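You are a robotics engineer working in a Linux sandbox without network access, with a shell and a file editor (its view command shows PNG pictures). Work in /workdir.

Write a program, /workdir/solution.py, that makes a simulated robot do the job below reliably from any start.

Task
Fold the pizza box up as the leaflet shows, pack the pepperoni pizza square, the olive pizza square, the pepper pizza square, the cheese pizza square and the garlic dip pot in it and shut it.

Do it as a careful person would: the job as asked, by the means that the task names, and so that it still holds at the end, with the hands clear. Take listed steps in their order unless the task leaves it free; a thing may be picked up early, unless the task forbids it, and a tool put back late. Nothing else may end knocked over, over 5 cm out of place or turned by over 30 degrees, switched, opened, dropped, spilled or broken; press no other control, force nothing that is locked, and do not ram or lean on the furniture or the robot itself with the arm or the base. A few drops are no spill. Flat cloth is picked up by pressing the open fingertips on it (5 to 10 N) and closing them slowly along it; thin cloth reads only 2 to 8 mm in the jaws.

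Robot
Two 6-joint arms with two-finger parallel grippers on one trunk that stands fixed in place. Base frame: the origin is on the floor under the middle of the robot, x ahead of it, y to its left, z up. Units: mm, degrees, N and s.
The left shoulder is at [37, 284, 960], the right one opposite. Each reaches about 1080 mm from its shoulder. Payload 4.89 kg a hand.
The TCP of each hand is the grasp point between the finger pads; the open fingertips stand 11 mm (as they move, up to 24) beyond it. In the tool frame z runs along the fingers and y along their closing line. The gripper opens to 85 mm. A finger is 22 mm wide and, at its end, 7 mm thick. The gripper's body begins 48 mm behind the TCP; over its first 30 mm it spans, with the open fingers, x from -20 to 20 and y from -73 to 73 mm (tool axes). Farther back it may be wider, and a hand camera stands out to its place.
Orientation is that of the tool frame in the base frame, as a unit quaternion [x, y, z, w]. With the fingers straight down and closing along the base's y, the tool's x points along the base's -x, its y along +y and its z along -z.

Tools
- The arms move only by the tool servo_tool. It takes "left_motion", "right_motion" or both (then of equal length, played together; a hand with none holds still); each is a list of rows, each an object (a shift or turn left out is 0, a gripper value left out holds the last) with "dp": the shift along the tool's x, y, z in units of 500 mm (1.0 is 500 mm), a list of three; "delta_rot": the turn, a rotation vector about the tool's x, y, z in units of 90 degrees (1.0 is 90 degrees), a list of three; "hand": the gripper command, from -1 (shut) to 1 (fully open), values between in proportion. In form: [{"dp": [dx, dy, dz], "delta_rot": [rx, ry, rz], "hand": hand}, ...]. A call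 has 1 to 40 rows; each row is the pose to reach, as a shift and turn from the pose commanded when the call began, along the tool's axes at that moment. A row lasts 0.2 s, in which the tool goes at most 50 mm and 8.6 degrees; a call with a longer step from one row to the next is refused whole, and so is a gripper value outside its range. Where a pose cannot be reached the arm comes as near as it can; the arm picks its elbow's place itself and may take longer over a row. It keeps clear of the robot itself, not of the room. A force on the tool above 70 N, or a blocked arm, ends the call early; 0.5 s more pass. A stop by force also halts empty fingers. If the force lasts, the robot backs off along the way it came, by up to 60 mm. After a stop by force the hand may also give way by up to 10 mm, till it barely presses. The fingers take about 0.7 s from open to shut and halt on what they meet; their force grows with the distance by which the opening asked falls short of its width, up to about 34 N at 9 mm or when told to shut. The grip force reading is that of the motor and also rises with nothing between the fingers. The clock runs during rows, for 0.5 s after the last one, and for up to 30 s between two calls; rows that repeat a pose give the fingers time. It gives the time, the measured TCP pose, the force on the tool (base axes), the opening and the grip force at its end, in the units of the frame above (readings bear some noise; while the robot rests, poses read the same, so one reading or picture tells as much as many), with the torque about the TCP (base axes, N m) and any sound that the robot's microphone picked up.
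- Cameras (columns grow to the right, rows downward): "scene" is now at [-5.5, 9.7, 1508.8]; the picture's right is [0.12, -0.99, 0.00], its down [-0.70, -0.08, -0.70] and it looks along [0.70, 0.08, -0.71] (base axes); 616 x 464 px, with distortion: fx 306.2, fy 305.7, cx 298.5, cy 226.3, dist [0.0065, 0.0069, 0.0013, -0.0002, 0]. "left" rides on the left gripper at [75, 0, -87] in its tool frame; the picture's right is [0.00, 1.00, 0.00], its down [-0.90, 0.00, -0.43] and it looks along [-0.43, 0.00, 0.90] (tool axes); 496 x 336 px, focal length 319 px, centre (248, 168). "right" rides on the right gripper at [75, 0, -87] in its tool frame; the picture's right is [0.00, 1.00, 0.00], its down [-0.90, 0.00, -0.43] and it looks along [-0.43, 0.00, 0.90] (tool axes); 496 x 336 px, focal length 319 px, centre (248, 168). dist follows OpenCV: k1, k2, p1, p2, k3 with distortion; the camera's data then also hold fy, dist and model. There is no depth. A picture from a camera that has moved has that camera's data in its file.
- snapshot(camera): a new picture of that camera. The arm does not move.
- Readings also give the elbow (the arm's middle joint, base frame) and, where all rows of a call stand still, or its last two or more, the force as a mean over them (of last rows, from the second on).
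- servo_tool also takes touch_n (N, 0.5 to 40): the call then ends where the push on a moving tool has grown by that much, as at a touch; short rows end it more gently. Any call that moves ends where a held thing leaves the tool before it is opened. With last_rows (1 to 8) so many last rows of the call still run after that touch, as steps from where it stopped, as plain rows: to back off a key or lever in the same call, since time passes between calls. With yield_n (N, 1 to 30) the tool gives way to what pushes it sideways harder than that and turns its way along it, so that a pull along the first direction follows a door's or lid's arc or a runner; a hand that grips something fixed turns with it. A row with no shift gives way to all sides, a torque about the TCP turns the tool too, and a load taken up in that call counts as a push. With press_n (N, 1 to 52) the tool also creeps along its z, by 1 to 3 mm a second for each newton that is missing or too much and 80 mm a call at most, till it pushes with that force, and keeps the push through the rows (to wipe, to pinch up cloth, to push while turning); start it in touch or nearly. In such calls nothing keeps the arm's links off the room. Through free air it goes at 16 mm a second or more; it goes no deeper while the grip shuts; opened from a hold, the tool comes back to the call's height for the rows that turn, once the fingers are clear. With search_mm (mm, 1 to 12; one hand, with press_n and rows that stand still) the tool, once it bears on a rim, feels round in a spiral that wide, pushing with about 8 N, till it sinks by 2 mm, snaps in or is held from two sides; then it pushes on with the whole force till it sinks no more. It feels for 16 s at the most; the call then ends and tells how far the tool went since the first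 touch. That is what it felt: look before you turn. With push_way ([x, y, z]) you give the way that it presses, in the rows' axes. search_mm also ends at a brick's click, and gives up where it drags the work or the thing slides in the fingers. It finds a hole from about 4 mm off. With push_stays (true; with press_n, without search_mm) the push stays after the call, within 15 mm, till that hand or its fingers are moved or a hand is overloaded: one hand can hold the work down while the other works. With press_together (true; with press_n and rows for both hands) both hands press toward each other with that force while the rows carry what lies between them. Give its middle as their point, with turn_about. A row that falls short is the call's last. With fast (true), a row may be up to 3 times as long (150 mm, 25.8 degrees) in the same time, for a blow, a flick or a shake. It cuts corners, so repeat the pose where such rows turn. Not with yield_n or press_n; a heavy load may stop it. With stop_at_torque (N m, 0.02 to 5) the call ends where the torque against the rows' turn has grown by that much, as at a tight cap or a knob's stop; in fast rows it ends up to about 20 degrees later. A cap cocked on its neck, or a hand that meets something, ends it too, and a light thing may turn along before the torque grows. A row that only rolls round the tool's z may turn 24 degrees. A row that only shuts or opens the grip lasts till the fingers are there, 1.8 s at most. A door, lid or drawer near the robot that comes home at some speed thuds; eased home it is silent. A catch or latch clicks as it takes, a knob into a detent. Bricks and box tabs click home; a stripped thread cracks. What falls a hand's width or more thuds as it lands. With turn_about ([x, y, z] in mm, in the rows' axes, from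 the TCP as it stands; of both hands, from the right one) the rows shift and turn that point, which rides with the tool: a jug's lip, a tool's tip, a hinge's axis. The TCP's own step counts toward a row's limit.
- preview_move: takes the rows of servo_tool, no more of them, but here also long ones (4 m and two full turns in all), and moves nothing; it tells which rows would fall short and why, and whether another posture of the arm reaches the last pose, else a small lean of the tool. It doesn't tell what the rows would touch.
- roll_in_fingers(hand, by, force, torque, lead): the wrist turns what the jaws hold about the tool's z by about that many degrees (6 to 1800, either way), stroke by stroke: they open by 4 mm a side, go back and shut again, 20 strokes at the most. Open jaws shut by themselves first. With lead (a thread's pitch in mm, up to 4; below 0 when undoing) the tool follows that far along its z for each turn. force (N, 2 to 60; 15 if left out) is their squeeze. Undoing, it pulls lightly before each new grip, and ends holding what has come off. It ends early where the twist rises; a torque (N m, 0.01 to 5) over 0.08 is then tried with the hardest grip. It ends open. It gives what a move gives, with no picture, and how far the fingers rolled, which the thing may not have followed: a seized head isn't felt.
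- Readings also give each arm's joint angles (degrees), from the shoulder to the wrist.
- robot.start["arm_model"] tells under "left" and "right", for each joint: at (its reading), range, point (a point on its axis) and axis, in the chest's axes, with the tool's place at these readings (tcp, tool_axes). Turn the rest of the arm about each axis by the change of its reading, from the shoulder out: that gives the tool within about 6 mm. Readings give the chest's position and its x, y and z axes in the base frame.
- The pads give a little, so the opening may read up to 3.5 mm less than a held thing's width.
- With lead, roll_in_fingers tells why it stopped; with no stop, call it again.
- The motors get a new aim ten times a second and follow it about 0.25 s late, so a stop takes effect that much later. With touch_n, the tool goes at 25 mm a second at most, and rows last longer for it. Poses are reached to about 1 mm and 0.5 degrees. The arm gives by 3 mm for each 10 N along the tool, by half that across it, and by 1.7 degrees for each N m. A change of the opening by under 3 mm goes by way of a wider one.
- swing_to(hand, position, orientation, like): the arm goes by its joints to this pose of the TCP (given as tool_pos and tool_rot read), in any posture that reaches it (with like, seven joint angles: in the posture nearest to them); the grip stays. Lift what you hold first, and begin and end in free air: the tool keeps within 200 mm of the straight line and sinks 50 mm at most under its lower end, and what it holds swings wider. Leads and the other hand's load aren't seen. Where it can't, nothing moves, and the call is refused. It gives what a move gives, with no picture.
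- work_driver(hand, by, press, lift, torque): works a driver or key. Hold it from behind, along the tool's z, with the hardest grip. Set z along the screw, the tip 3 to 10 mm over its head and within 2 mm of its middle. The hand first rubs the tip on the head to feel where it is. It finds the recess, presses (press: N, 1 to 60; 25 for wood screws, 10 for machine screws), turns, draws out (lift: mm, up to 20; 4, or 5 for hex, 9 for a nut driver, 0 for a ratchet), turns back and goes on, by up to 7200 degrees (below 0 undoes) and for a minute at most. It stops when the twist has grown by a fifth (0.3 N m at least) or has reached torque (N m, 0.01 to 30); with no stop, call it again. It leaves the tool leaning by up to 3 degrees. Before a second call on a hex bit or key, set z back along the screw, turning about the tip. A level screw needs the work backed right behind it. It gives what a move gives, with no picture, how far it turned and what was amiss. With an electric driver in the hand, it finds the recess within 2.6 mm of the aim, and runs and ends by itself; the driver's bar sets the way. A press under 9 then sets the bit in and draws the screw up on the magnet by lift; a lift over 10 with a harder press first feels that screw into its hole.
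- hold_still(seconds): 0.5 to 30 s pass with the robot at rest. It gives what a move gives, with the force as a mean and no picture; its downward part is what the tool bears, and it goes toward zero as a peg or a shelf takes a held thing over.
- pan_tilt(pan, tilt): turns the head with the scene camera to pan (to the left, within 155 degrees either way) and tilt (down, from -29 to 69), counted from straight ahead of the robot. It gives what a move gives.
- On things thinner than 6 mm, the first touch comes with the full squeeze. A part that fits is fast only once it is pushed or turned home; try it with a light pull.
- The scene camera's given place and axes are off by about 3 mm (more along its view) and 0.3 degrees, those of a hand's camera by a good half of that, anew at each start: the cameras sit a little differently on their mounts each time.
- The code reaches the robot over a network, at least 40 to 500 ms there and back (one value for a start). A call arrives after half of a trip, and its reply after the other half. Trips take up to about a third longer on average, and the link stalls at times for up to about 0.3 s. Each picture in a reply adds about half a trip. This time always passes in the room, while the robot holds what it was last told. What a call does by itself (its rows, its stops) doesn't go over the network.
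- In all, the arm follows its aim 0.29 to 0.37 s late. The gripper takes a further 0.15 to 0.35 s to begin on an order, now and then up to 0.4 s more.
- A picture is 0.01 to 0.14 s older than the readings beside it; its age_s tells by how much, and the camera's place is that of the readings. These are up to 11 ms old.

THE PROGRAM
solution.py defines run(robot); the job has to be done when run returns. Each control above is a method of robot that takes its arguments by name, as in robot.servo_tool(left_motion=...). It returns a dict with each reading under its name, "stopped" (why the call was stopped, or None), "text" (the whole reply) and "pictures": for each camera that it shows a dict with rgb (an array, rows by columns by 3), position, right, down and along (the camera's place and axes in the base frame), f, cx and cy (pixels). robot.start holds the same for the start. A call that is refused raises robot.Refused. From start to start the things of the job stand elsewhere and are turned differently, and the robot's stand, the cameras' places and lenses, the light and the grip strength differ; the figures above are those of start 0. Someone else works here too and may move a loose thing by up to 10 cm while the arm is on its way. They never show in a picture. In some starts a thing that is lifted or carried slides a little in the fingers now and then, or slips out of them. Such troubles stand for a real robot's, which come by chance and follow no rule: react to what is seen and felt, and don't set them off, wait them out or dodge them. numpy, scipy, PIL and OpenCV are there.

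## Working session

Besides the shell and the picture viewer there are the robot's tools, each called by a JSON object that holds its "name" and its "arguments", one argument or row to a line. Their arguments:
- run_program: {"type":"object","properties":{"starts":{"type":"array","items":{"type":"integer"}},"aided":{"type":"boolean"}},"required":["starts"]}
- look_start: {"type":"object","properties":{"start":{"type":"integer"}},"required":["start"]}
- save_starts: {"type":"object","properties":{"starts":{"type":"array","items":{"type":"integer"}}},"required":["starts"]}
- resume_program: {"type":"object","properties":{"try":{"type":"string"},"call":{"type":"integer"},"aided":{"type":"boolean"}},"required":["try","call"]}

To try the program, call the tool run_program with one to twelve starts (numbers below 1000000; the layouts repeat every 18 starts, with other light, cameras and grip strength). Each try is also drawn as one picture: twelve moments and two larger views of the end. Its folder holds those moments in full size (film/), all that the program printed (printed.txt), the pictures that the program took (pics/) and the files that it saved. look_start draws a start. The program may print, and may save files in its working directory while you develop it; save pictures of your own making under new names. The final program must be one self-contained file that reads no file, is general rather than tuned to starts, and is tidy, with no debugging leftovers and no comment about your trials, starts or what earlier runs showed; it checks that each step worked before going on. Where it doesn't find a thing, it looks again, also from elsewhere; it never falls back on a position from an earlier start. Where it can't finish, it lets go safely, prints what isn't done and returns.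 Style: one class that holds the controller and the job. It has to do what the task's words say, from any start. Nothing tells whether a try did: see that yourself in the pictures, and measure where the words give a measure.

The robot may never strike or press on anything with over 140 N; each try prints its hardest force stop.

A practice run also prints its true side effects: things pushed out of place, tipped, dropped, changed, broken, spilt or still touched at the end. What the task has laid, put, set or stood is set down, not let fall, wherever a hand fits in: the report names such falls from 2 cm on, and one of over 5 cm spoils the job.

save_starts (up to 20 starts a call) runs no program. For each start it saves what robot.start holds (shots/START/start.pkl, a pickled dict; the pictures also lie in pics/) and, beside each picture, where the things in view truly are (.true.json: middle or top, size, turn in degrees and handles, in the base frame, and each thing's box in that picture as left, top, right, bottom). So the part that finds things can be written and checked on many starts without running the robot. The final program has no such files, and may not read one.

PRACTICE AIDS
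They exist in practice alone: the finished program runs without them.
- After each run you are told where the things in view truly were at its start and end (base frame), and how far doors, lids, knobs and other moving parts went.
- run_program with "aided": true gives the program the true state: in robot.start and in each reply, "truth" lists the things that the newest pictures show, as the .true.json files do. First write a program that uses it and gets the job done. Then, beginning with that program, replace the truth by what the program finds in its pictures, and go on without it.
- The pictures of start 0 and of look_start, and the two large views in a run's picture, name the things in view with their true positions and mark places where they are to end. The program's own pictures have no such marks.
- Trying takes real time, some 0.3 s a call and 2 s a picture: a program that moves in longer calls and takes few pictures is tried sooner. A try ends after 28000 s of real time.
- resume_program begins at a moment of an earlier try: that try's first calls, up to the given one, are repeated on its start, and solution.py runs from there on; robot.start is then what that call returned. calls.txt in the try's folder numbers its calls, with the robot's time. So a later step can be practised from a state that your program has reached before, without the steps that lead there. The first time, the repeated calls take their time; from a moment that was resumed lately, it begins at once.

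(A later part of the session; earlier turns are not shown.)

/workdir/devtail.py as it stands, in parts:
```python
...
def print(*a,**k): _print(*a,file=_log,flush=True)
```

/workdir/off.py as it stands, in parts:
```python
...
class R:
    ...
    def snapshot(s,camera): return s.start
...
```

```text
truly, at the start (base frame, mm): pizza box middle [806.0, 244.0, 741.0], turned 15.0 degrees; pepperoni pizza square middle [886.0, -174.0, 754.0], turned 107.0 degrees; pizza box inside top [805.0, 246.0, 743.0], turned 15.0 degrees; olive pizza square middle [864.0, -89.0, 754.0], turned 102.0 degrees; pepper pizza square middle [789.0, -198.0, 754.0], turned 100.0 degrees; cheese pizza square middle [767.0, -113.0, 754.0], turned 106.0 degrees; garlic dip pot middle [684.0, -179.0, 754.0], turned 104.0 degrees; pizza box left side middle [689.0, 214.0, 741.0], turned to 0.0 degrees (shut 90.0, open 0.0); pizza box left back ear middle [658.0, 335.0, 741.0], turned to 0.0 degrees (shut 90.0, open 0.0); pizza box left front ear middle [721.0, 91.0, 741.0], turned to -0.0 degrees (shut 90.0, open 0.0); pizza box back wall middle [774.0, 366.0, 741.0], turned to -0.0 degrees (shut 90.0, open 0.0); pizza box front wall middle [837.0, 123.0, 741.0], turned to -0.0 degrees (shut 90.0, open 0.0); pizza box wall top middle [844.0, 96.0, 741.0], turned to -0.0 degrees (shut 90.0, open 0.0); pizza box left lid wing middle [635.0, 458.0, 741.0], turned to 0.0 degrees (shut 90.0, open 0.0); pizza box inner wall middle [851.0, 70.0, 741.0], turned to 0.0 degrees (shut 90.0, open 0.0); baking tray middle [781.0, -155.0, 744.0], turned 104.0 degrees
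truly, at the end (base frame, mm): pizza box middle [696.0, 133.0, 741.0], turned 7.0 degrees; pepperoni pizza square middle [739.0, 186.0, 753.0], turned -173.0 degrees; pizza box inside top [696.0, 134.0, 743.0], turned 7.0 degrees; olive pizza square middle [640.0, 176.0, 753.0], turned -174.0 degrees; pepper pizza square middle [752.0, 90.0, 753.0], turned -174.0 degrees; cheese pizza square middle [648.0, 82.0, 753.0], turned -173.0 degrees; garlic dip pot middle [694.0, 135.0, 753.0], turned 89.0 degrees; pizza box left back ear middle [616.0, 222.0, 766.0], turned to 89.6 degrees (shut 90.0, open 0.0); pizza box back wall middle [684.0, 235.0, 766.0], turned to 87.5 degrees (shut 90.0, open 0.0)
truly, parts that move: pizza box left side turns from 90 (shut) to 0 (open) degrees: 0 at the start, 0 to 144.2 on the way, 89.6 at the end; pizza box left back ear turns from 90 (shut) to 0 (open) degrees: 0 at the start, -22.5 to 164.2 on the way, 89.6 at the end; pizza box left front ear turns from 90 (shut) to 0 (open) degrees: -0 at the start, -22.5 to 162.9 on the way, 89.6 at the end; pizza box back wall turns from 90 (shut) to 0 (open) degrees: -0 at the start, -0 to 90.5 on the way, 87.5 at the end; pizza box front wall turns from 90 (shut) to 0 (open) degrees: -0 at the start, -0.2 to 92 on the way, 89.5 at the end; pizza box wall top turns from 90 (shut) to 0 (open) degrees: -0 at the start, -0 to 85.2 on the way, 84.5 at the end; pizza box left lid wing turns from 90 (shut) to 0 (open) degrees: 0 at the start, -0.3 to 169.3 on the way, 94.6 at the end; pizza box inner wall turns from 90 (shut) to 0 (open) degrees: 0 at the start, 0 to 129.1 on the way, 95.8 at the end
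The box is folded, packed and shut.

start 310: the program ran to its end; ended at 886 s after 376 calls; force stops 1, the hardest at 70 N; side effects: none; picture: runs/058_start310/film.png
truly, at the start (base frame, mm): pizza box middle [733.0, 188.0, 741.0], turned -7.0 degrees; pepperoni pizza square middle [505.0, -167.0, 754.0], turned 40.0 degrees; pizza box inside top [733.0, 190.0, 743.0], turned -7.0 degrees; olive pizza square middle [576.0, -115.0, 754.0], turned 35.0 degrees; pepper pizza square middle [446.0, -87.0, 754.0], turned 33.0 degrees; cheese pizza square middle [517.0, -34.0, 754.0], turned 39.0 degrees; garlic dip pot middle [423.0, 17.0, 754.0], turned 37.0 degrees; pizza box left back ear middle [629.0, 328.0, 741.0], turned to 0.0 degrees (shut 90.0, open 0.0); pizza box left lid wing middle [654.0, 450.0, 741.0], turned to 0.0 degrees (shut 90.0, open 0.0); pizza box back wall middle [748.0, 313.0, 741.0], turned to -0.0 degrees (shut 90.0, open 0.0); pizza box left side middle [613.0, 204.0, 741.0], turned to 0.0 degrees (shut 90.0, open 0.0); pizza box lid middle [764.0, 433.0, 741.0], turned to -0.0 degrees (shut 90.0, open 0.0); baking tray middle [483.0, -63.0, 744.0], turned 37.0 degrees; pizza box lid flap middle [778.0, 548.0, 741.0], turned to 0.0 degrees (shut 90.0, open 0.0); pizza box right back ear middle [868.0, 297.0, 741.0], turned to 0.0 degrees (shut 90.0, open 0.0); pizza box right lid wing middle [874.0, 422.0, 741.0], turned to 0.0 degrees (shut 90.0, open 0.0)
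truly, at the end (base frame, mm): pizza box middle [666.0, 204.0, 741.0], turned 9.0 degrees; pepperoni pizza square middle [707.0, 261.0, 753.0], turned 9.0 degrees; pizza box inside top [666.0, 206.0, 743.0], turned 9.0 degrees; olive pizza square middle [607.0, 245.0, 753.0], turned 10.0 degrees; pepper pizza square middle [726.0, 167.0, 753.0], turned 9.0 degrees; cheese pizza square middle [624.0, 152.0, 753.0], turned 9.0 degrees; garlic dip pot middle [664.0, 205.0, 753.0], turned -2.0 degrees; pizza box left back ear middle [581.0, 290.0, 766.0], turned to 89.6 degrees (shut 90.0, open 0.0); pizza box back wall middle [649.0, 305.0, 766.0], turned to 87.5 degrees (shut 90.0, open 0.0); pizza box left lid wing middle [576.0, 194.0, 767.0], turned to 95.6 degrees (shut 90.0, open 0.0); pizza box left side middle [571.0, 188.0, 766.0], turned to 89.6 degrees (shut 90.0, open 0.0); pizza box lid middle [665.0, 211.0, 786.0], turned to 94.4 degrees (shut 90.0, open 0.0); pizza box right back ear middle [718.0, 313.0, 766.0], turned to 89.6 degrees (shut 90.0, open 0.0)
truly, parts that move: pizza box left back ear turns from 90 (shut) to 0 (open) degrees: 0 at the start, -24.1 to 165.3 on the way, 89.6 at the end; pizza box left lid wing turns from 90 (shut) to 0 (open) degrees: 0 at the start, 0 to 172 on the way, 95.6 at the end; pizza box back wall turns from 90 (shut) to 0 (open) degrees: -0 at the start, -0 to 90.5 on the way, 87.5 at the end; pizza box left side turns from 90 (shut) to 0 (open) degrees: 0 at the start, 0 to 144.9 on the way, 89.6 at the end; pizza box lid turns from 90 (shut) to 0 (open) degrees: -0 at the start, -0.1 to 94.4 on the way, 94.4 at the end; pizza box lid flap turns from 90 (shut) to 0 (open) degrees: 0 at the start, -26.3 to 114.8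 on the way, 83.9 at the end; pizza box right back ear turns from 90 (shut) to 0 (open) degrees: 0 at the start, -23.6 to 163.4 on the way, 89.6 at the end; pizza box right lid wing turns from 90 (shut) to 0 (open) degrees: 0 at the start, -0.3 to 172 on the way, 97 at the end
Could not fold the second side up: stopped in row 5 (right hand): the force on the tool passed its limit at 70 N (the readings are from after the stop); the commanded pose is now the measured one.
Could not pack the garlic dip pot: the garlic dip pot is not in the fingers.
The box is folded, packed and shut.

start 311: the program ran to its end; ended at 736 s after 365 calls; force stops 0; side effects: none; picture: runs/058_start311/film.png
truly, at the start (base frame, mm): pizza box middle [746.0, 267.0, 741.0], turned -51.0 degrees; pepperoni pizza square middle [476.0, 10.0, 754.0], turned -129.0 degrees; pizza box inside top [747.0, 268.0, 743.0], turned -51.0 degrees; olive pizza square middle [417.0, -55.0, 754.0], turned -134.0 degrees; pepper pizza square middle [550.0, -56.0, 754.0], turned -136.0 degrees; cheese pizza square middle [491.0, -122.0, 754.0], turned -130.0 degrees; garlic dip pot middle [593.0, -154.0, 754.0], turned -132.0 degrees; pizza box left side middle [669.0, 361.0, 741.0], turned to 0.0 degrees (shut 90.0, open 0.0); pizza box left back ear middle [767.0, 440.0, 741.0], turned to 0.0 degrees (shut 90.0, open 0.0); pizza box left front ear middle [571.0, 280.0, 741.0], turned to -0.0 degrees (shut 90.0, open 0.0); pizza box back wall middle [843.0, 347.0, 741.0], turned to -0.0 degrees (shut 90.0, open 0.0); pizza box front wall middle [648.0, 188.0, 741.0], turned to -0.0 degrees (shut 90.0, open 0.0); pizza box left lid wing middle [869.0, 511.0, 741.0],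 turned to 0.0 degrees (shut 90.0, open 0.0); pizza box wall top middle [627.0, 170.0, 741.0], turned to 0.0 degrees (shut 90.0, open 0.0); pizza box inner wall middle [606.0, 153.0, 741.0], turned to 0.0 degrees (shut 90.0, open 0.0); baking tray middle [519.0, -87.0, 744.0], turned -132.0 degrees
truly, at the end (base frame, mm): pizza box middle [653.0, 196.0, 741.0], turned 8.0 degrees; pepperoni pizza square middle [695.0, 255.0, 753.0], turned 8.0 degrees; pizza box inside top [653.0, 197.0, 743.0], turned 8.0 degrees; olive pizza square middle [594.0, 239.0, 753.0], turned 9.0 degrees; pepper pizza square middle [710.0, 159.0, 753.0], turned 8.0 degrees; cheese pizza square middle [609.0, 145.0, 753.0], turned 8.0 degrees; garlic dip pot middle [651.0, 198.0, 753.0], turned -163.0 degrees; pizza box left back ear middle [570.0, 283.0, 766.0], turned to 89.6 degrees (shut 90.0, open 0.0); pizza box back wall middle [639.0, 297.0, 766.0], turned to 87.5 degrees (shut 90.0, open 0.0); pizza box left lid wing middle [563.0, 187.0, 767.0], turned to 94.0 degrees (shut 90.0, open 0.0); pizza box lid middle [652.0, 203.0, 786.0], turned to 94.4 degrees (shut 90.0, open 0.0); pizza box left side middle [557.0, 182.0, 766.0], turned to 89.6 degrees (shut 90.0, open 0.0); pizza box right back ear middle [708.0, 303.0, 766.0], turned to 89.5 degrees (shut 90.0, open 0.0)
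truly, parts that move: pizza box left side turns from 90 (shut) to 0 (open) degrees: 0 at the start, 0 to 145 on the way, 89.6 at the end; pizza box left back ear turns from 90 (shut) to 0 (open) degrees: 0 at the start, -24.2 to 166.7 on the way, 89.6 at the end; pizza box left front ear turns from 90 (shut) to 0 (open) degrees: -0 at the start, -24.2 to 164.7 on the way, 89.6 at the end; pizza box back wall turns from 90 (shut) to 0 (open) degrees: -0 at the start, -0 to 90.5 on the way, 87.5 at the end; pizza box front wall turns from 90 (shut) to 0 (open) degrees: -0 at the start, -0.1 to 92.7 on the way, 89.4 at the end; pizza box left lid wing turns from 90 (shut) to 0 (open) degrees: 0 at the start, 0 to 170.5 on the way, 94 at the end; pizza box wall top turns from 90 (shut) to 0 (open) degrees: 0 at the start, 0 to 89.2 on the way, 87.5 at the end; pizza box inner wall turns from 90 (shut) to 0 (open) degrees: 0 at the start, 0 to 122.1 on the way, 91.7 at the end
Could not pack the garlic dip pot: the garlic dip pot is not in the fingers.
The box is folded, packed and shut.

start 312: the program ran to its end; ended at 694 s after 334 calls; force stops 0; side effects: none; picture: runs/058_start312/film.png
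truly, at the start (base frame, mm): pizza box middle [739.0, 264.0, 741.0], turned 5.0 degrees; pepperoni pizza square middle [716.0, -57.0, 754.0], turned -100.0 degrees; pizza box inside top [739.0, 265.0, 743.0], turned 5.0 degrees; olive pizza square middle [696.0, -143.0, 754.0], turned -105.0 degrees; pepper pizza square middle [814.0, -79.0, 754.0], turned -107.0 degrees; cheese pizza square middle [794.0, -165.0, 754.0], turned -101.0 degrees; garlic dip pot middle [898.0, -144.0, 754.0], turned -103.0 degrees; pizza box left back ear middle [608.0, 377.0, 741.0], turned to 0.0 degrees (shut 90.0, open 0.0); pizza box left side middle [619.0, 252.0, 741.0], turned to 0.0 degrees (shut 90.0, open 0.0); pizza box back wall middle [728.0, 389.0, 741.0], turned to -0.0 degrees (shut 90.0, open 0.0); pizza box left lid wing middle [606.0, 502.0, 741.0], turned to 0.0 degrees (shut 90.0, open 0.0); pizza box lid middle [716.0, 509.0, 741.0], turned to 0.0 degrees (shut 90.0, open 0.0); pizza box right back ear middle [848.0, 399.0, 741.0], turned to 0.0 degrees (shut 90.0, open 0.0); pizza box left front ear middle [631.0, 126.0, 741.0], turned to -0.0 degrees (shut 90.0, open 0.0); pizza box right side middle [859.0, 275.0, 741.0], turned to 0.0 degrees (shut 90.0, open 0.0); pizza box front wall middle [751.0, 138.0, 741.0], turned to -0.0 degrees (shut 90.0, open 0.0)
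truly, at the end (base frame, mm): pizza box middle [697.0, 171.0, 741.0], turned 8.0 degrees; pepperoni pizza square middle [740.0, 230.0, 753.0], turned 6.0 degrees; pizza box inside top [697.0, 172.0, 743.0], turned 8.0 degrees; olive pizza square middle [639.0, 216.0, 753.0], turned 8.0 degrees; pepper pizza square middle [754.0, 132.0, 753.0], turned 8.0 degrees; cheese pizza square middle [652.0, 120.0, 753.0], turned 9.0 degrees; garlic dip pot middle [695.0, 174.0, 753.0], turned -113.0 degrees; pizza box left back ear middle [615.0, 259.0, 766.0], turned to 89.6 degrees (shut 90.0, open 0.0); pizza box back wall middle [684.0, 272.0, 766.0], turned to 87.5 degrees (shut 90.0, open 0.0); pizza box left lid wing middle [607.0, 163.0, 767.0], turned to 94.7 degrees (shut 90.0, open 0.0); pizza box left side middle [602.0, 158.0, 766.0], turned to 89.6 degrees (shut 90.0, open 0.0); pizza box lid middle [696.0, 178.0, 786.0], turned to 94.4 degrees (shut 90.0, open 0.0); pizza box right back ear middle [753.0, 277.0, 766.0], turned to 89.6 degrees (shut 90.0, open 0.0)
truly, parts that move: pizza box left back ear turns from 90 (shut) to 0 (open) degrees: 0 at the start, -26.2 to 163.7 on the way, 89.6 at the end; pizza box left side turns from 90 (shut) to 0 (open) degrees: 0 at the start, 0 to 145.7 on the way, 89.6 at the end; pizza box back wall turns from 90 (shut) to 0 (open) degrees: -0 at the start, -0.1 to 90.5 on the way, 87.5 at the end; pizza box left lid wing turns from 90 (shut) to 0 (open) degrees: 0 at the start, 0 to 171.4 on the way, 94.7 at the end; pizza box lid turns from 90 (shut) to 0 (open) degrees: 0 at the start, -0.1 to 94.4 on the way, 94.4 at the end; pizza box right back ear turns from 90 (shut) to 0 (open) degrees: 0 at the start, -23.5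 to 163.5 on the way, 89.6 at the end; pizza box left front ear turns from 90 (shut) to 0 (open) degrees: -0 at the start, -26.2 to 164.6 on the way, 89.6 at the end; pizza box right side turns from 90 (shut) to 0 (open) degrees: 0 at the start, 0 to 144.8 on the way, 89.6 at the end
The box is folded, packed and shut.

start 313: the program ran to its end; ended at 752 s after 336 calls; force stops 0; side effects: none; picture: runs/058_start313/film.png
truly, at the start (base frame, mm): pizza box middle [740.0, 178.0, 741.0], turned 5.0 degrees; pepperoni pizza square middle [740.0, -124.0, 754.0], turned -89.0 degrees; pizza box inside top [739.0, 180.0, 743.0], turned 5.0 degrees; olive pizza square middle [738.0, -212.0, 754.0], turned -94.0 degrees; pepper pizza square middle [840.0, -127.0, 754.0], turned -96.0 degrees; cheese pizza square middle [837.0, -215.0, 754.0], turned -90.0 degrees; garlic dip pot middle [936.0, -174.0, 754.0], turned -92.0 degrees; pizza box left back ear middle [609.0, 293.0, 741.0], turned to 0.0 degrees (shut 90.0, open 0.0); pizza box left side middle [619.0, 168.0, 741.0], turned to 0.0 degrees (shut 90.0, open 0.0); pizza box back wall middle [729.0, 303.0, 741.0], turned to -0.0 degrees (shut 90.0, open 0.0); pizza box left lid wing middle [608.0, 417.0, 741.0], turned to 0.0 degrees (shut 90.0, open 0.0); pizza box left front ear middle [630.0, 41.0, 741.0], turned to -0.0 degrees (shut 90.0, open 0.0); pizza box lid middle [719.0, 423.0, 741.0], turned to 0.0 degrees (shut 90.0, open 0.0); pizza box front wall middle [750.0, 53.0, 741.0], turned to -0.0 degrees (shut 90.0, open 0.0); pizza box right back ear middle [849.0, 313.0, 741.0], turned to 0.0 degrees (shut 90.0, open 0.0); pizza box right side middle [860.0, 188.0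, 741.0], turned to 0.0 degrees (shut 90.0, open 0.0)
truly, at the end (base frame, mm): pizza box middle [699.0, 103.0, 741.0], turned 9.0 degrees; pepperoni pizza square middle [742.0, 162.0, 753.0], turned 9.0 degrees; pizza box inside top [699.0, 104.0, 743.0], turned 9.0 degrees; olive pizza square middle [641.0, 148.0, 753.0], turned 8.0 degrees; pepper pizza square middle [756.0, 65.0, 753.0], turned 9.0 degrees; cheese pizza square middle [656.0, 47.0, 753.0], turned 9.0 degrees; garlic dip pot middle [700.0, 105.0, 753.0], turned -99.0 degrees; pizza box left back ear middle [616.0, 189.0, 766.0], turned to 89.6 degrees (shut 90.0, open 0.0); pizza box back wall middle [684.0, 203.0, 766.0], turned to 89.8 degrees (shut 90.0, open 0.0)
truly, parts that move: pizza box left back ear turns from 90 (shut) to 0 (open) degrees: 0 at the start, -24.8 to 164 on the way, 89.6 at the end; pizza box left side turns from 90 (shut) to 0 (open) degrees: 0 at the start, 0 to 145.2 on the way, 89.4 at the end; pizza box back wall turns from 90 (shut) to 0 (open) degrees: -0 at the start, -0 to 90.5 on the way, 89.8 at the end; pizza box left lid wing turns from 90 (shut) to 0 (open) degrees: 0 at the start, 0 to 172 on the way, 96.7 at the end; pizza box left front ear turns from 90 (shut) to 0 (open) degrees: -0 at the start, -24.8 to 162.6 on the way, 89.6 at the end; pizza box lid turns from 90 (shut) to 0 (open) degrees: 0 at the start, -0.1 to 92.1 on the way, 92.1 at the end; pizza box front wall turns from 90 (shut) to 0 (open) degrees: -0 at the start, -0.2 to 92.6 on the way, 89.4 at the end; pizza box right back ear turns from 90 (shut) to 0 (open) degrees: 0 at the start, -24.1 to 165.5 on the way, 89.6 at the end
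The box is folded, packed and shut.
```

```bash
cd /workdir && md5sum solution.py final.py && ls runs/058_start310 runs/058_start310/film && ls runs/058_start310/pics | wc -l && cat runs/058_start310/printed.txt && sed -n 1,70p runs/058_start310/calls.txt | cut -c1-220
```

```text
f3001db3356b3c1040512b07784347b4  solution.py
f3001db3356b3c1040512b07784347b4  final.py
runs/058_start310:
calls.txt
film
film.png
pics
printed.txt
solution.py

runs/058_start310/film:
00_0s.png
01_56s.png
02_106s.png
03_190s.png
04_335s.png
05_429s.png
06_547s.png
07_612s.png
08_690s.png
09_771s.png
10_807s.png
11_886s.png
170
Could not fold the second side up: stopped in row 5 (right hand): the force on the tool passed its limit at 70 N (the readings are from after the stop); the commanded pose is now the measured one.
Could not pack the garlic dip pot: the garlic dip pot is not in the fingers.
The box is folded, packed and shut.
1 0.2 s snapshot
2 5.4 s servo_tool
3 8.1 s servo_tool
4 10.0 s servo_tool
5 13.5 s servo_tool
6 13.9 s snapshot
7 14.7 s snapshot
8 15.3 s snapshot
9 19.2 s servo_tool
10 19.7 s snapshot
11 20.3 s snapshot
12 20.9 s snapshot
13 23.1 s servo_tool
14 25.5 s servo_tool
15 29.6 s servo_tool
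16 32.0 s servo_tool
17 34.2 s servo_tool
18 34.6 s snapshot
19 35.2 s snapshot
20 38.9 s servo_tool
21 41.9 s servo_tool
22 44.8 s servo_tool
23 48.5 s servo_tool
24 50.0 s servo_tool
25 51.2 s servo_tool
26 52.9 s servo_tool
27 55.8 s servo_tool
28 60.3 s servo_tool
29 64.4 s servo_tool
30 66.6 s servo_tool
31 68.7 s servo_tool
32 72.6 s servo_tool
33 76.2 s servo_tool
34 76.6 s snapshot
35 77.2 s snapshot
36 78.9 s servo_tool
37 82.0 s servo_tool
38 85.1 s servo_tool
39 88.0 s servo_tool
40 91.6 s servo_tool
41 94.3 s servo_tool
42 96.2 s servo_tool
43 98.9 s servo_tool
44 99.3 s snapshot
45 100.0 s snapshot
46 101.6 s servo_tool
47 106.3 s servo_tool
48 110.5 s servo_tool
49 113.0 s servo_tool
50 115.1 s servo_tool
51 115.5 s snapshot
52 116.2 s snapshot
53 119.7 s servo_tool
54 122.5 s servo_tool
55 124.3 s servo_tool
56 126.8 s servo_tool
57 129.2 s servo_tool
58 134.6 s servo_tool
59 137.2 s servo_tool
60 138.7 s servo_tool
61 142.8 s servo_tool
62 147.2 s servo_tool
63 147.7 s snapshot
64 148.3 s snapshot
65 150.0 s servo_tool
66 151.3 s servo_tool
67 151.7 s snapshot
68 152.3 s snapshot
69 154.1 s servo_tool
70 158.7 s servo_tool
```

View /workdir/runs/058_start310/film.png

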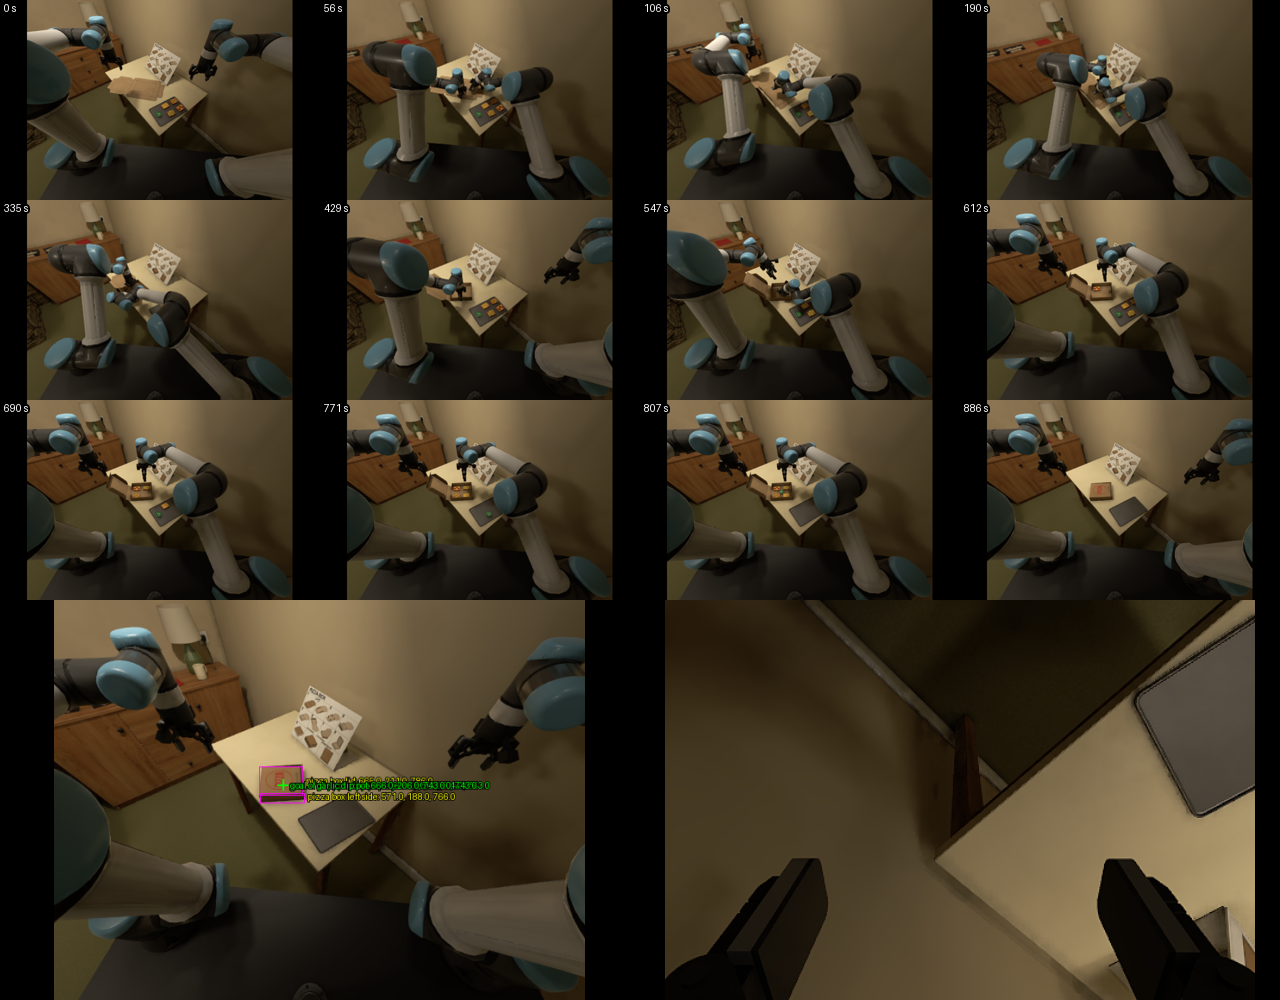

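```bash
cd /workdir && cat > probe.py <<'EOF'
def run(robot):
    s = robot.start
    print(s.get("text"))
    print({k: v for k, v in s.items() if k not in ("pictures", "text", "arm_model", "truth")})
    for c in ("scene", "left", "right"):
        robot.snapshot(camera=c)
    print(robot.hold_still(seconds=1)["text"])
EOF
cp probe.py solution.py; cat mk.py e4.py e8.py
```

```text
import sys
src=open('final.py').read()
if 'def run(robot)' in src: src=src[:src.index('def run(robot)')]
open('solution.py','w').write(src+open('devtail.py').read()+open(sys.argv[1]).read())
def run(robot):
    j=Dev(Rob(robot))
    try: j.run()
    except Exception: print(traceback.format_exc()); _print(traceback.format_exc()[-300:])
def restore(j,v,z):
    st=pickle.load(open('/workdir/runs/048_start54/s19.pkl','rb'))
    for k in('bent','clicks','lid_up','box_seen','table_edge','table_axes','tray'): setattr(j,k,st[k])
    p,t=j.pose('right'); j.axes=rot(UP,heading(t@lean(25,-90).T)); j.origin=np.zeros(3)
    j.origin=p-j.horn(v,z)[0]
def show(j,tag):
    for c in CAMERAS: j.picture(c)
    print(tag,j.robot.n,j.truth(),'L',j.tip('left'),j.force('left'),'R',j.tip('right'),j.force('right'))
def run(robot):
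    j=Dev(Rob(robot)); j.TRIES=1
    try:
        if robot.start['time']<680:
            restore(j,-104,39); show(j,'swung')
            j.move("right", [j.horn(-128, 42), j.horn(-130, 93), j.horn(-108, 93)], step=20)
            j.move("right", [j.horn(-94, 85), j.horn(-81, 82)], step=4); show(j,'pushed')
            stages = refined(np.array([(0, -81, 82), (5.5, -83, 67), (9.5, -87, 64), (13, -95, 64), (16, -106, 66)]), 4)
            L=[j.shifted("left", -drop * UP) for drop, _, _ in stages]; Rr=[j.horn(v, z) for _, v, z in stages]
            for k in range(1,17,2):
                j.play({"left":L[k:k+2],"right":Rr[k:k+2]},touch_n=14); show(j,f'stage {k+1}')
        else:
            restore(j,-106,66); show(j,'tucked')
        j.move("right", [j.horn(-112, 70), j.horn(-112, 100), j.horn(-60, 100)], step=20); show(j,'over')
        j.feel("right", j.horn(-60, 48), 12); show(j,'pressed')
    except Exception: print(traceback.format_exc()); _print(traceback.format_exc()[-300:])
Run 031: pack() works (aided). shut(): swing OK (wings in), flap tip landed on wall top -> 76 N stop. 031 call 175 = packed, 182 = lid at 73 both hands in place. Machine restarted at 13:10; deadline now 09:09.
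Run 033: tuck() WORKS (horn to -85, left press_n 18, horn eases back); lid stays shut (L 94, BW 87.5). Whole aided pipeline OK, ~490 sim s (~20 real min). "simulator could not run" -> just retry.
Plan: drag blank (2 hands) to 118 mm from table edge (near side overhangs), yaw=table yaw, 35 mm from tray; after step 7 relocate by gripping front wall if far wing out of reach. j7 limit: camera may not point along arm plane outward (+-5 deg).
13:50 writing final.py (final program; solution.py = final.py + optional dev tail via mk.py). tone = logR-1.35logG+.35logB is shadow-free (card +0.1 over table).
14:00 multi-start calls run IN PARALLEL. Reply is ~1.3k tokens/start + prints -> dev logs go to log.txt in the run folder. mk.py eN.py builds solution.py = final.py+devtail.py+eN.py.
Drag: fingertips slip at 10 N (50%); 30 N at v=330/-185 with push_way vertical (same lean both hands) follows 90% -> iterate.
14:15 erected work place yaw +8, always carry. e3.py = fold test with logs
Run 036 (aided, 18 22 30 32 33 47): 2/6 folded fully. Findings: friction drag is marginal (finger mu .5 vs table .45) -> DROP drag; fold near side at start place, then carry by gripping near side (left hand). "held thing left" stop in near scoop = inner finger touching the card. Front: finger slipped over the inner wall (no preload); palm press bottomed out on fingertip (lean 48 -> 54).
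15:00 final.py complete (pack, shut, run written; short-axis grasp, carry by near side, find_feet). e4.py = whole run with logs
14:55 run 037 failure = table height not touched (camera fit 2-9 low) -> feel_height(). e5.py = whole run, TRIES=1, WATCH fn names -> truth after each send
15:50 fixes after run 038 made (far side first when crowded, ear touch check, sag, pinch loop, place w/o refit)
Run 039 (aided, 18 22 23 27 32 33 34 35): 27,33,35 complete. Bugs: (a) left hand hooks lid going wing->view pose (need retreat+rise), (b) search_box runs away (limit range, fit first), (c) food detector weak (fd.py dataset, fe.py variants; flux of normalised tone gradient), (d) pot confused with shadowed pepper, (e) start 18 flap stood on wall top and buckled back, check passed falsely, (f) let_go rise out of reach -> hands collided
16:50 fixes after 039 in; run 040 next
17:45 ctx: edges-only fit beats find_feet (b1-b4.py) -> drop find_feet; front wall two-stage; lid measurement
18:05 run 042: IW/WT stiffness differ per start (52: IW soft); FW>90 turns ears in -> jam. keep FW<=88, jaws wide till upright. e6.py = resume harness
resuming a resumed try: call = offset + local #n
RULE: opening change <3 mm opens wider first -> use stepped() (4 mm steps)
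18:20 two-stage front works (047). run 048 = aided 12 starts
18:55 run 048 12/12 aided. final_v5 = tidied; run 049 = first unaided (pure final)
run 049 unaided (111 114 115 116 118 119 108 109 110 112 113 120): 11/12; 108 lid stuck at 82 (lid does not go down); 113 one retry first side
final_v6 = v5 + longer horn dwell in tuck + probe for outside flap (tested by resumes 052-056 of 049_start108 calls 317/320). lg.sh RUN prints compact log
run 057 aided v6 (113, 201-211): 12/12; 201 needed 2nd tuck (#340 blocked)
```

{"name": "resume_program", "arguments": {
  "try": "058_start310",
  "call": 54
}}

```text
start 310: the program ran to its end; ended at 127 s after 4 calls; force stops 0; side effects: pizza box is still touched; picture: runs/059_start310/film.png
truly, at the start (base frame, mm): pizza box middle [733.0, 188.0, 741.0], turned -7.0 degrees; pepperoni pizza square middle [505.0, -167.0, 754.0], turned 40.0 degrees; pizza box inside top [733.0, 190.0, 743.0], turned -7.0 degrees; olive pizza square middle [576.0, -115.0, 754.0], turned 35.0 degrees; pepper pizza square middle [446.0, -87.0, 754.0], turned 33.0 degrees; cheese pizza square middle [517.0, -34.0, 754.0], turned 39.0 degrees; garlic dip pot middle [423.0, 17.0, 754.0], turned 37.0 degrees; pizza box left back ear middle [629.0, 328.0, 741.0], turned to 0.0 degrees (shut 90.0, open 0.0); pizza box left lid wing middle [654.0, 450.0, 741.0], turned to 0.0 degrees (shut 90.0, open 0.0); pizza box back wall middle [748.0, 313.0, 741.0], turned to -0.0 degrees (shut 90.0, open 0.0); pizza box left side middle [613.0, 204.0, 741.0], turned to 0.0 degrees (shut 90.0, open 0.0); pizza box lid middle [764.0, 433.0, 741.0], turned to -0.0 degrees (shut 90.0, open 0.0); baking tray middle [483.0, -63.0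, 744.0], turned 37.0 degrees; pizza box lid flap middle [778.0, 548.0, 741.0], turned to 0.0 degrees (shut 90.0, open 0.0); pizza box right back ear middle [868.0, 297.0, 741.0], turned to 0.0 degrees (shut 90.0, open 0.0); pizza box right lid wing middle [874.0, 422.0, 741.0], turned to 0.0 degrees (shut 90.0, open 0.0)
truly, at the end (base frame, mm): pizza box middle [673.0, 260.0, 741.0], turned -44.0 degrees; pizza box inside top [674.0, 261.0, 743.0], turned -44.0 degrees; pepper pizza square middle [446.0, -87.0, 754.0], turned 33.0 degrees; cheese pizza square middle [517.0, -34.0, 754.0], turned 39.0 degrees; garlic dip pot middle [423.0, 17.0, 754.0], turned 37.0 degrees; pizza box right side middle [759.0, 176.0, 742.0], turned to 0.1 degrees (shut 90.0, open 0.0); pizza box front wall middle [585.0, 170.0, 742.0], turned to 0.1 degrees (shut 90.0, open 0.0); pizza box right back ear middle [847.0, 265.0, 742.0], turned to 0.2 degrees (shut 90.0, open 0.0); pizza box left side middle [602.0, 330.0, 765.0], turned to 82.8 degrees (shut 90.0, open 0.0); pizza box wall top middle [566.0, 151.0, 742.0], turned to -0.0 degrees (shut 90.0, open 0.0); pizza box inner wall middle [547.0, 132.0, 742.0], turned to -0.0 degrees (shut 90.0, open 0.0); pizza box back wall middle [761.0, 350.0, 741.0], turned to 0.1 degrees (shut 90.0, open 0.0); pizza box left back ear middle [687.0, 422.0, 765.0], turned to -8.7 degrees (shut 90.0, open 0.0); pizza box right lid wing middle [927.0, 361.0, 742.0], turned to 0.0 degrees (shut 90.0, open 0.0); pizza box lid middle [845.0, 436.0, 742.0], turned to -0.0 degrees (shut 90.0, open 0.0); leaflet middle [1008.0, 23.0, 873.0], turned -140.0 degrees
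truly, parts that move: pizza box left back ear turns from 90 (shut) to 0 (open) degrees: 0 at the start, -24.1 to 0 on the way, -8.7 at the end; pizza box left lid wing turns from 90 (shut) to 0 (open) degrees: 0 at the start, 0 to 0 on the way, 0 at the end; pizza box back wall turns from 90 (shut) to 0 (open) degrees: -0 at the start, -0 to 0.1 on the way, 0.1 at the end; pizza box left side turns from 90 (shut) to 0 (open) degrees: 0 at the start, 0 to 144.9 on the way, 82.8 at the end; pizza box lid turns from 90 (shut) to 0 (open) degrees: -0 at the start, -0 to -0 on the way, -0 at the end; pizza box lid flap turns from 90 (shut) to 0 (open) degrees: 0 at the start, 0 to 0 on the way, 0 at the end; pizza box right back ear turns from 90 (shut) to 0 (open) degrees: 0 at the start, 0 to 0.2 on the way, 0.2 at the end; pizza box right lid wing turns from 90 (shut) to 0 (open) degrees: 0 at the start, 0 to 0 on the way, 0 at the end
175.5]
left joints allow a turn about the tool's z of: [40.0, -300.0]
chest position: [-0.6, -0.1, 960.2]
chest axes: [[1.0, 0.0, 0.0007], [0.0, 1.0, 0.0003], [-0.0007, -0.0003, 1.0]]
head pan, tilt: [4.9, 50.6]
stopped in row 9 (left hand): the force on the tool changed by as much as was asked; the commanded pose now lies on the row's line, as far along as the tool got
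{'stopped': "stopped in row 9 (left hand): the force on the tool changed by as much as was asked; the commanded pose now lies on the row's line, as far along as the tool got", 'time': 122.5, 'left_tool_pos': [782.8, 190.0, 763.3], 'left_tool_rot': [0.922, 0.384, -0.015, -0.04], 'left_contact_force': [-0.3, -0.4, 1.5], 'left_wrist_torque': [0.0, 0.01, -0.03], 'left_width': 50.1, 'left_gripper_force': 0.0, 'left_joint angles': [8.4, 52.1, 0.0, 70.4, 118.6, 93.1, -126.2], 'left_elbow': [391.9, 362.1, 1222.9], 'right_tool_pos': [653.0, 240.0, 768.3], 'right_tool_rot': [-0.369, 0.881, 0.112, 0.273], 'right_contact_force': [-3.0, -2.3, 30.8], 'right_still pressing with': 31, 'right_wrist_torque': [0.07, -0.05, -0.01], 'right_width': 0.0, 'right_gripper_force': 28.4, 'right_joint angles': [38.3, 59.6, 0.0, 72.6, 166.2, 86.2, -6.0], 'right_elbow': [342.0, -185.5, 1175.5], "left joints allow a turn about the tool's z of": [40.0, -300.0], 'chest position': [-0.6, -0.1, 960.2], 'chest axes': [[1.0, 0.0, 0.0007], [0.0, 1.0, 0.0003], [-0.0007, -0.0003, 1.0]], 'head pan, tilt': [4.9, 50.6], 'stopped in row 9 (left hand)': "the force on the tool changed by as much as was asked; the commanded pose now lies on the row's line, as far along as the tool got"}
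time: 126.4
left_tool_pos: [782.9, 190.0, 763.3]
left_tool_rot: [0.922, 0.384, -0.014, -0.041]
left_contact_force: [-0.5, -0.2, -0.2]
left_mean force: [-0.36, 0.36, 0.67]
left_wrist_torque: [-0.03, 0.02, 0.0]
left_width: 50.1
left_gripper_force: 0.1
left_joint angles: [8.5, 52.1, 0.0, 70.3, 118.5, 93.2, -126.2]
left_elbow: [391.9, 362.1, 1222.9]
right_tool_pos: [653.0, 240.0, 768.3]
right_tool_rot: [-0.369, 0.881, 0.112, 0.273]
right_contact_force: [-2.5, -1.4, 31.0]
right_mean force: [-2.37, -1.99, 30.85]
right_still pressing with: 31
right_wrist_torque: [0.03, -0.04, 0.01]
right_width: 0.0
right_gripper_force: 28.4
right_joint angles: [38.3, 59.6, 0.0, 72.6, 166.2, 86.2, -6.0]
right_elbow: [342.0, -185.5, 1175.5]
chest position: [-0.6, -0.1, 960.2]
chest axes: [[1.0, 0.0, 0.0007], [0.0, 1.0, 0.0003], [-0.0007, -0.0003, 1.0]]
head pan, tilt: [4.9, 50.6]
```

{"name": "resume_program", "arguments": {
  "try": "058_start310",
  "call": 55
}}

```text
start 310: the program ran to its end; ended at 128 s after 4 calls; force stops 1, the hardest at 70 N; side effects: pizza box is still touched; pizza box right side is still touched; picture: runs/060_start310/film.png
truly, at the start (base frame, mm): pizza box middle [733.0, 188.0, 741.0], turned -7.0 degrees; pepperoni pizza square middle [505.0, -167.0, 754.0], turned 40.0 degrees; pizza box inside top [733.0, 190.0, 743.0], turned -7.0 degrees; olive pizza square middle [576.0, -115.0, 754.0], turned 35.0 degrees; pepper pizza square middle [446.0, -87.0, 754.0], turned 33.0 degrees; cheese pizza square middle [517.0, -34.0, 754.0], turned 39.0 degrees; garlic dip pot middle [423.0, 17.0, 754.0], turned 37.0 degrees; pizza box left back ear middle [629.0, 328.0, 741.0], turned to 0.0 degrees (shut 90.0, open 0.0);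 pizza box left lid wing middle [654.0, 450.0, 741.0], turned to 0.0 degrees (shut 90.0, open 0.0); pizza box back wall middle [748.0, 313.0, 741.0], turned to -0.0 degrees (shut 90.0, open 0.0); pizza box left side middle [613.0, 204.0, 741.0], turned to 0.0 degrees (shut 90.0, open 0.0); pizza box lid middle [764.0, 433.0, 741.0], turned to -0.0 degrees (shut 90.0, open 0.0); baking tray middle [483.0, -63.0, 744.0], turned 37.0 degrees; pizza box lid flap middle [778.0, 548.0, 741.0], turned to 0.0 degrees (shut 90.0, open 0.0); pizza box right back ear middle [868.0, 297.0, 741.0], turned to 0.0 degrees (shut 90.0, open 0.0); pizza box right lid wing middle [874.0, 422.0, 741.0], turned to 0.0 degrees (shut 90.0, open 0.0)
truly, at the end (base frame, mm): pizza box middle [670.0, 262.0, 741.0], turned -44.0 degrees; pizza box inside top [672.0, 264.0, 743.0], turned -44.0 degrees; pepper pizza square middle [446.0, -87.0, 754.0], turned 33.0 degrees; cheese pizza square middle [517.0, -34.0, 754.0], turned 39.0 degrees; garlic dip pot middle [423.0, 17.0, 754.0], turned 37.0 degrees; pizza box right side middle [758.0, 179.0, 742.0], turned to 0.1 degrees (shut 90.0, open 0.0); pizza box right back ear middle [844.0, 270.0, 742.0], turned to 0.3 degrees (shut 90.0, open 0.0); pizza box front wall middle [583.0, 172.0, 742.0], turned to 0.2 degrees (shut 90.0, open 0.0); pizza box left side middle [598.0, 331.0, 765.0], turned to 82.7 degrees (shut 90.0, open 0.0); pizza box wall top middle [565.0, 152.0, 742.0], turned to -0.0 degrees (shut 90.0, open 0.0); pizza box inner wall middle [546.0, 132.0, 742.0], turned to -0.0 degrees (shut 90.0, open 0.0); pizza box back wall middle [757.0, 353.0, 741.0], turned to 0.0 degrees (shut 90.0, open 0.0); pizza box left back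 ear middle [682.0, 424.0, 765.0], turned to -8.7 degrees (shut 90.0, open 0.0); pizza box right lid wing middle [923.0, 366.0, 742.0], turned to 0.0 degrees (shut 90.0, open 0.0); pizza box lid middle [841.0, 440.0, 741.0], turned to -0.0 degrees (shut 90.0, open 0.0); leaflet middle [1008.0, 23.0, 873.0], turned -140.0 degrees
truly, parts that move: pizza box left back ear turns from 90 (shut) to 0 (open) degrees: 0 at the start, -8.7 to 0 on the way, -8.7 at the end; pizza box left lid wing turns from 90 (shut) to 0 (open) degrees: 0 at the start, 0 to 0 on the way, 0 at the end; pizza box back wall turns from 90 (shut) to 0 (open) degrees: -0 at the start, -0 to 0.1 on the way, 0 at the end; pizza box left side turns from 90 (shut) to 0 (open) degrees: 0 at the start, 0 to 82.8 on the way, 82.7 at the end; pizza box lid turns from 90 (shut) to 0 (open) degrees: -0 at the start, -0 to -0 on the way, -0 at the end; pizza box lid flap turns from 90 (shut) to 0 (open) degrees: 0 at the start, 0 to 0 on the way, 0 at the end; pizza box right back ear turns from 90 (shut) to 0 (open) degrees: 0 at the start, 0 to 0.3 on the way, 0.3 at the end; pizza box right lid wing turns from 90 (shut) to 0 (open) degrees: 0 at the start, 0 to 0 on the way, 0 at the end
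9.9]
chest axes: [[1.0, 0.0001, 0.0], [-0.0001, 1.0, 0.0], [0.0, 0.0, 1.0]]
head pan, tilt: [4.9, 50.6]
stops so far: 1, the hardest at 70 N
stopped in row 5 (right hand): the force on the tool passed its limit at 70 N (the readings are from after the stop); the commanded pose is now the measured one
{'stopped': 'stopped in row 5 (right hand): the force on the tool passed its limit at 70 N (the readings are from after the stop); the commanded pose is now the measured one', 'time': 124.3, 'left_tool_pos': [775.9, 198.3, 763.1], 'left_tool_rot': [0.922, 0.386, -0.01, -0.035], 'left_contact_force': [0.1, -1.3, 1.7], 'left_mean force': [7.0, -5.28, -0.42], 'left_wrist_torque': [-0.08, -0.01, 0.01], 'left_width': 50.2, 'left_gripper_force': 0.9, 'left_joint angles': [7.8, 50.5, 0.0, 73.6, 121.2, 92.9, -126.7], 'left_elbow': [381.0, 369.7, 1231.3], 'right_tool_pos': [651.8, 240.7, 769.0], 'right_tool_rot': [-0.37, 0.881, 0.114, 0.271], 'right_contact_force': [0.0, -0.5, 1.3], 'right_mean force': [-3.91, -1.88, 31.51], 'right_wrist_torque': [0.02, 0.04, 0.0], 'right_width': 0.3, 'right_gripper_force': 29.4, 'right_joint angles': [38.3, 59.4, 0.0, 72.8, 166.2, 85.9, -6.0], 'right_elbow': [343.1, -187.9, 1175.8], "left joints allow a turn about the tool's z of": [40.0, -300.0], 'chest position': [-0.2, -0.0, 959.9], 'chest axes': [[1.0, 0.0001, 0.0], [-0.0001, 1.0, 0.0], [0.0, 0.0, 1.0]], 'head pan, tilt': [4.9, 50.6], 'stops so far': '1, the hardest at 70 N', 'stopped in row 5 (right hand)': 'the force on the tool passed its limit at 70 N (the readings are from after the stop); the commanded pose is now the measured one'}
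time: 128.2
left_tool_pos: [776.1, 198.3, 763.2]
left_tool_rot: [0.922, 0.385, -0.01, -0.036]
left_contact_force: [-0.1, 0.4, 0.2]
left_mean force: [-0.02, -0.13, 0.08]
left_wrist_torque: [0.01, 0.0, 0.0]
left_width: 50.2
left_gripper_force: 0.1
left_joint angles: [7.9, 50.6, 0.0, 73.5, 120.9, 92.9, -126.7]
left_elbow: [381.0, 369.7, 1231.3]
right_tool_pos: [652.1, 240.7, 768.9]
right_tool_rot: [-0.371, 0.881, 0.115, 0.271]
right_contact_force: [-1.5, 0.3, 2.8]
right_mean force: [-1.56, 0.06, 2.74]
right_wrist_torque: [0.03, 0.0, -0.02]
right_width: 0.3
right_gripper_force: 28.7
right_joint angles: [38.3, 59.4, 0.0, 72.8, 166.2, 85.9, -6.0]
right_elbow: [343.1, -187.9, 1175.8]
chest position: [-0.3, -0.0, 959.9]
chest axes: [[1.0, 0.0, 0.0001], [0.0, 1.0, 0.0], [-0.0001, 0.0, 1.0]]
head pan, tilt: [4.9, 50.6]
stops so far: 1, the hardest at 70 N
```

```bash
cd /workdir && cp final.py solution.py && ls runs | tail -4
```

```text
058_start312
058_start313
059_start310
060_start310
```

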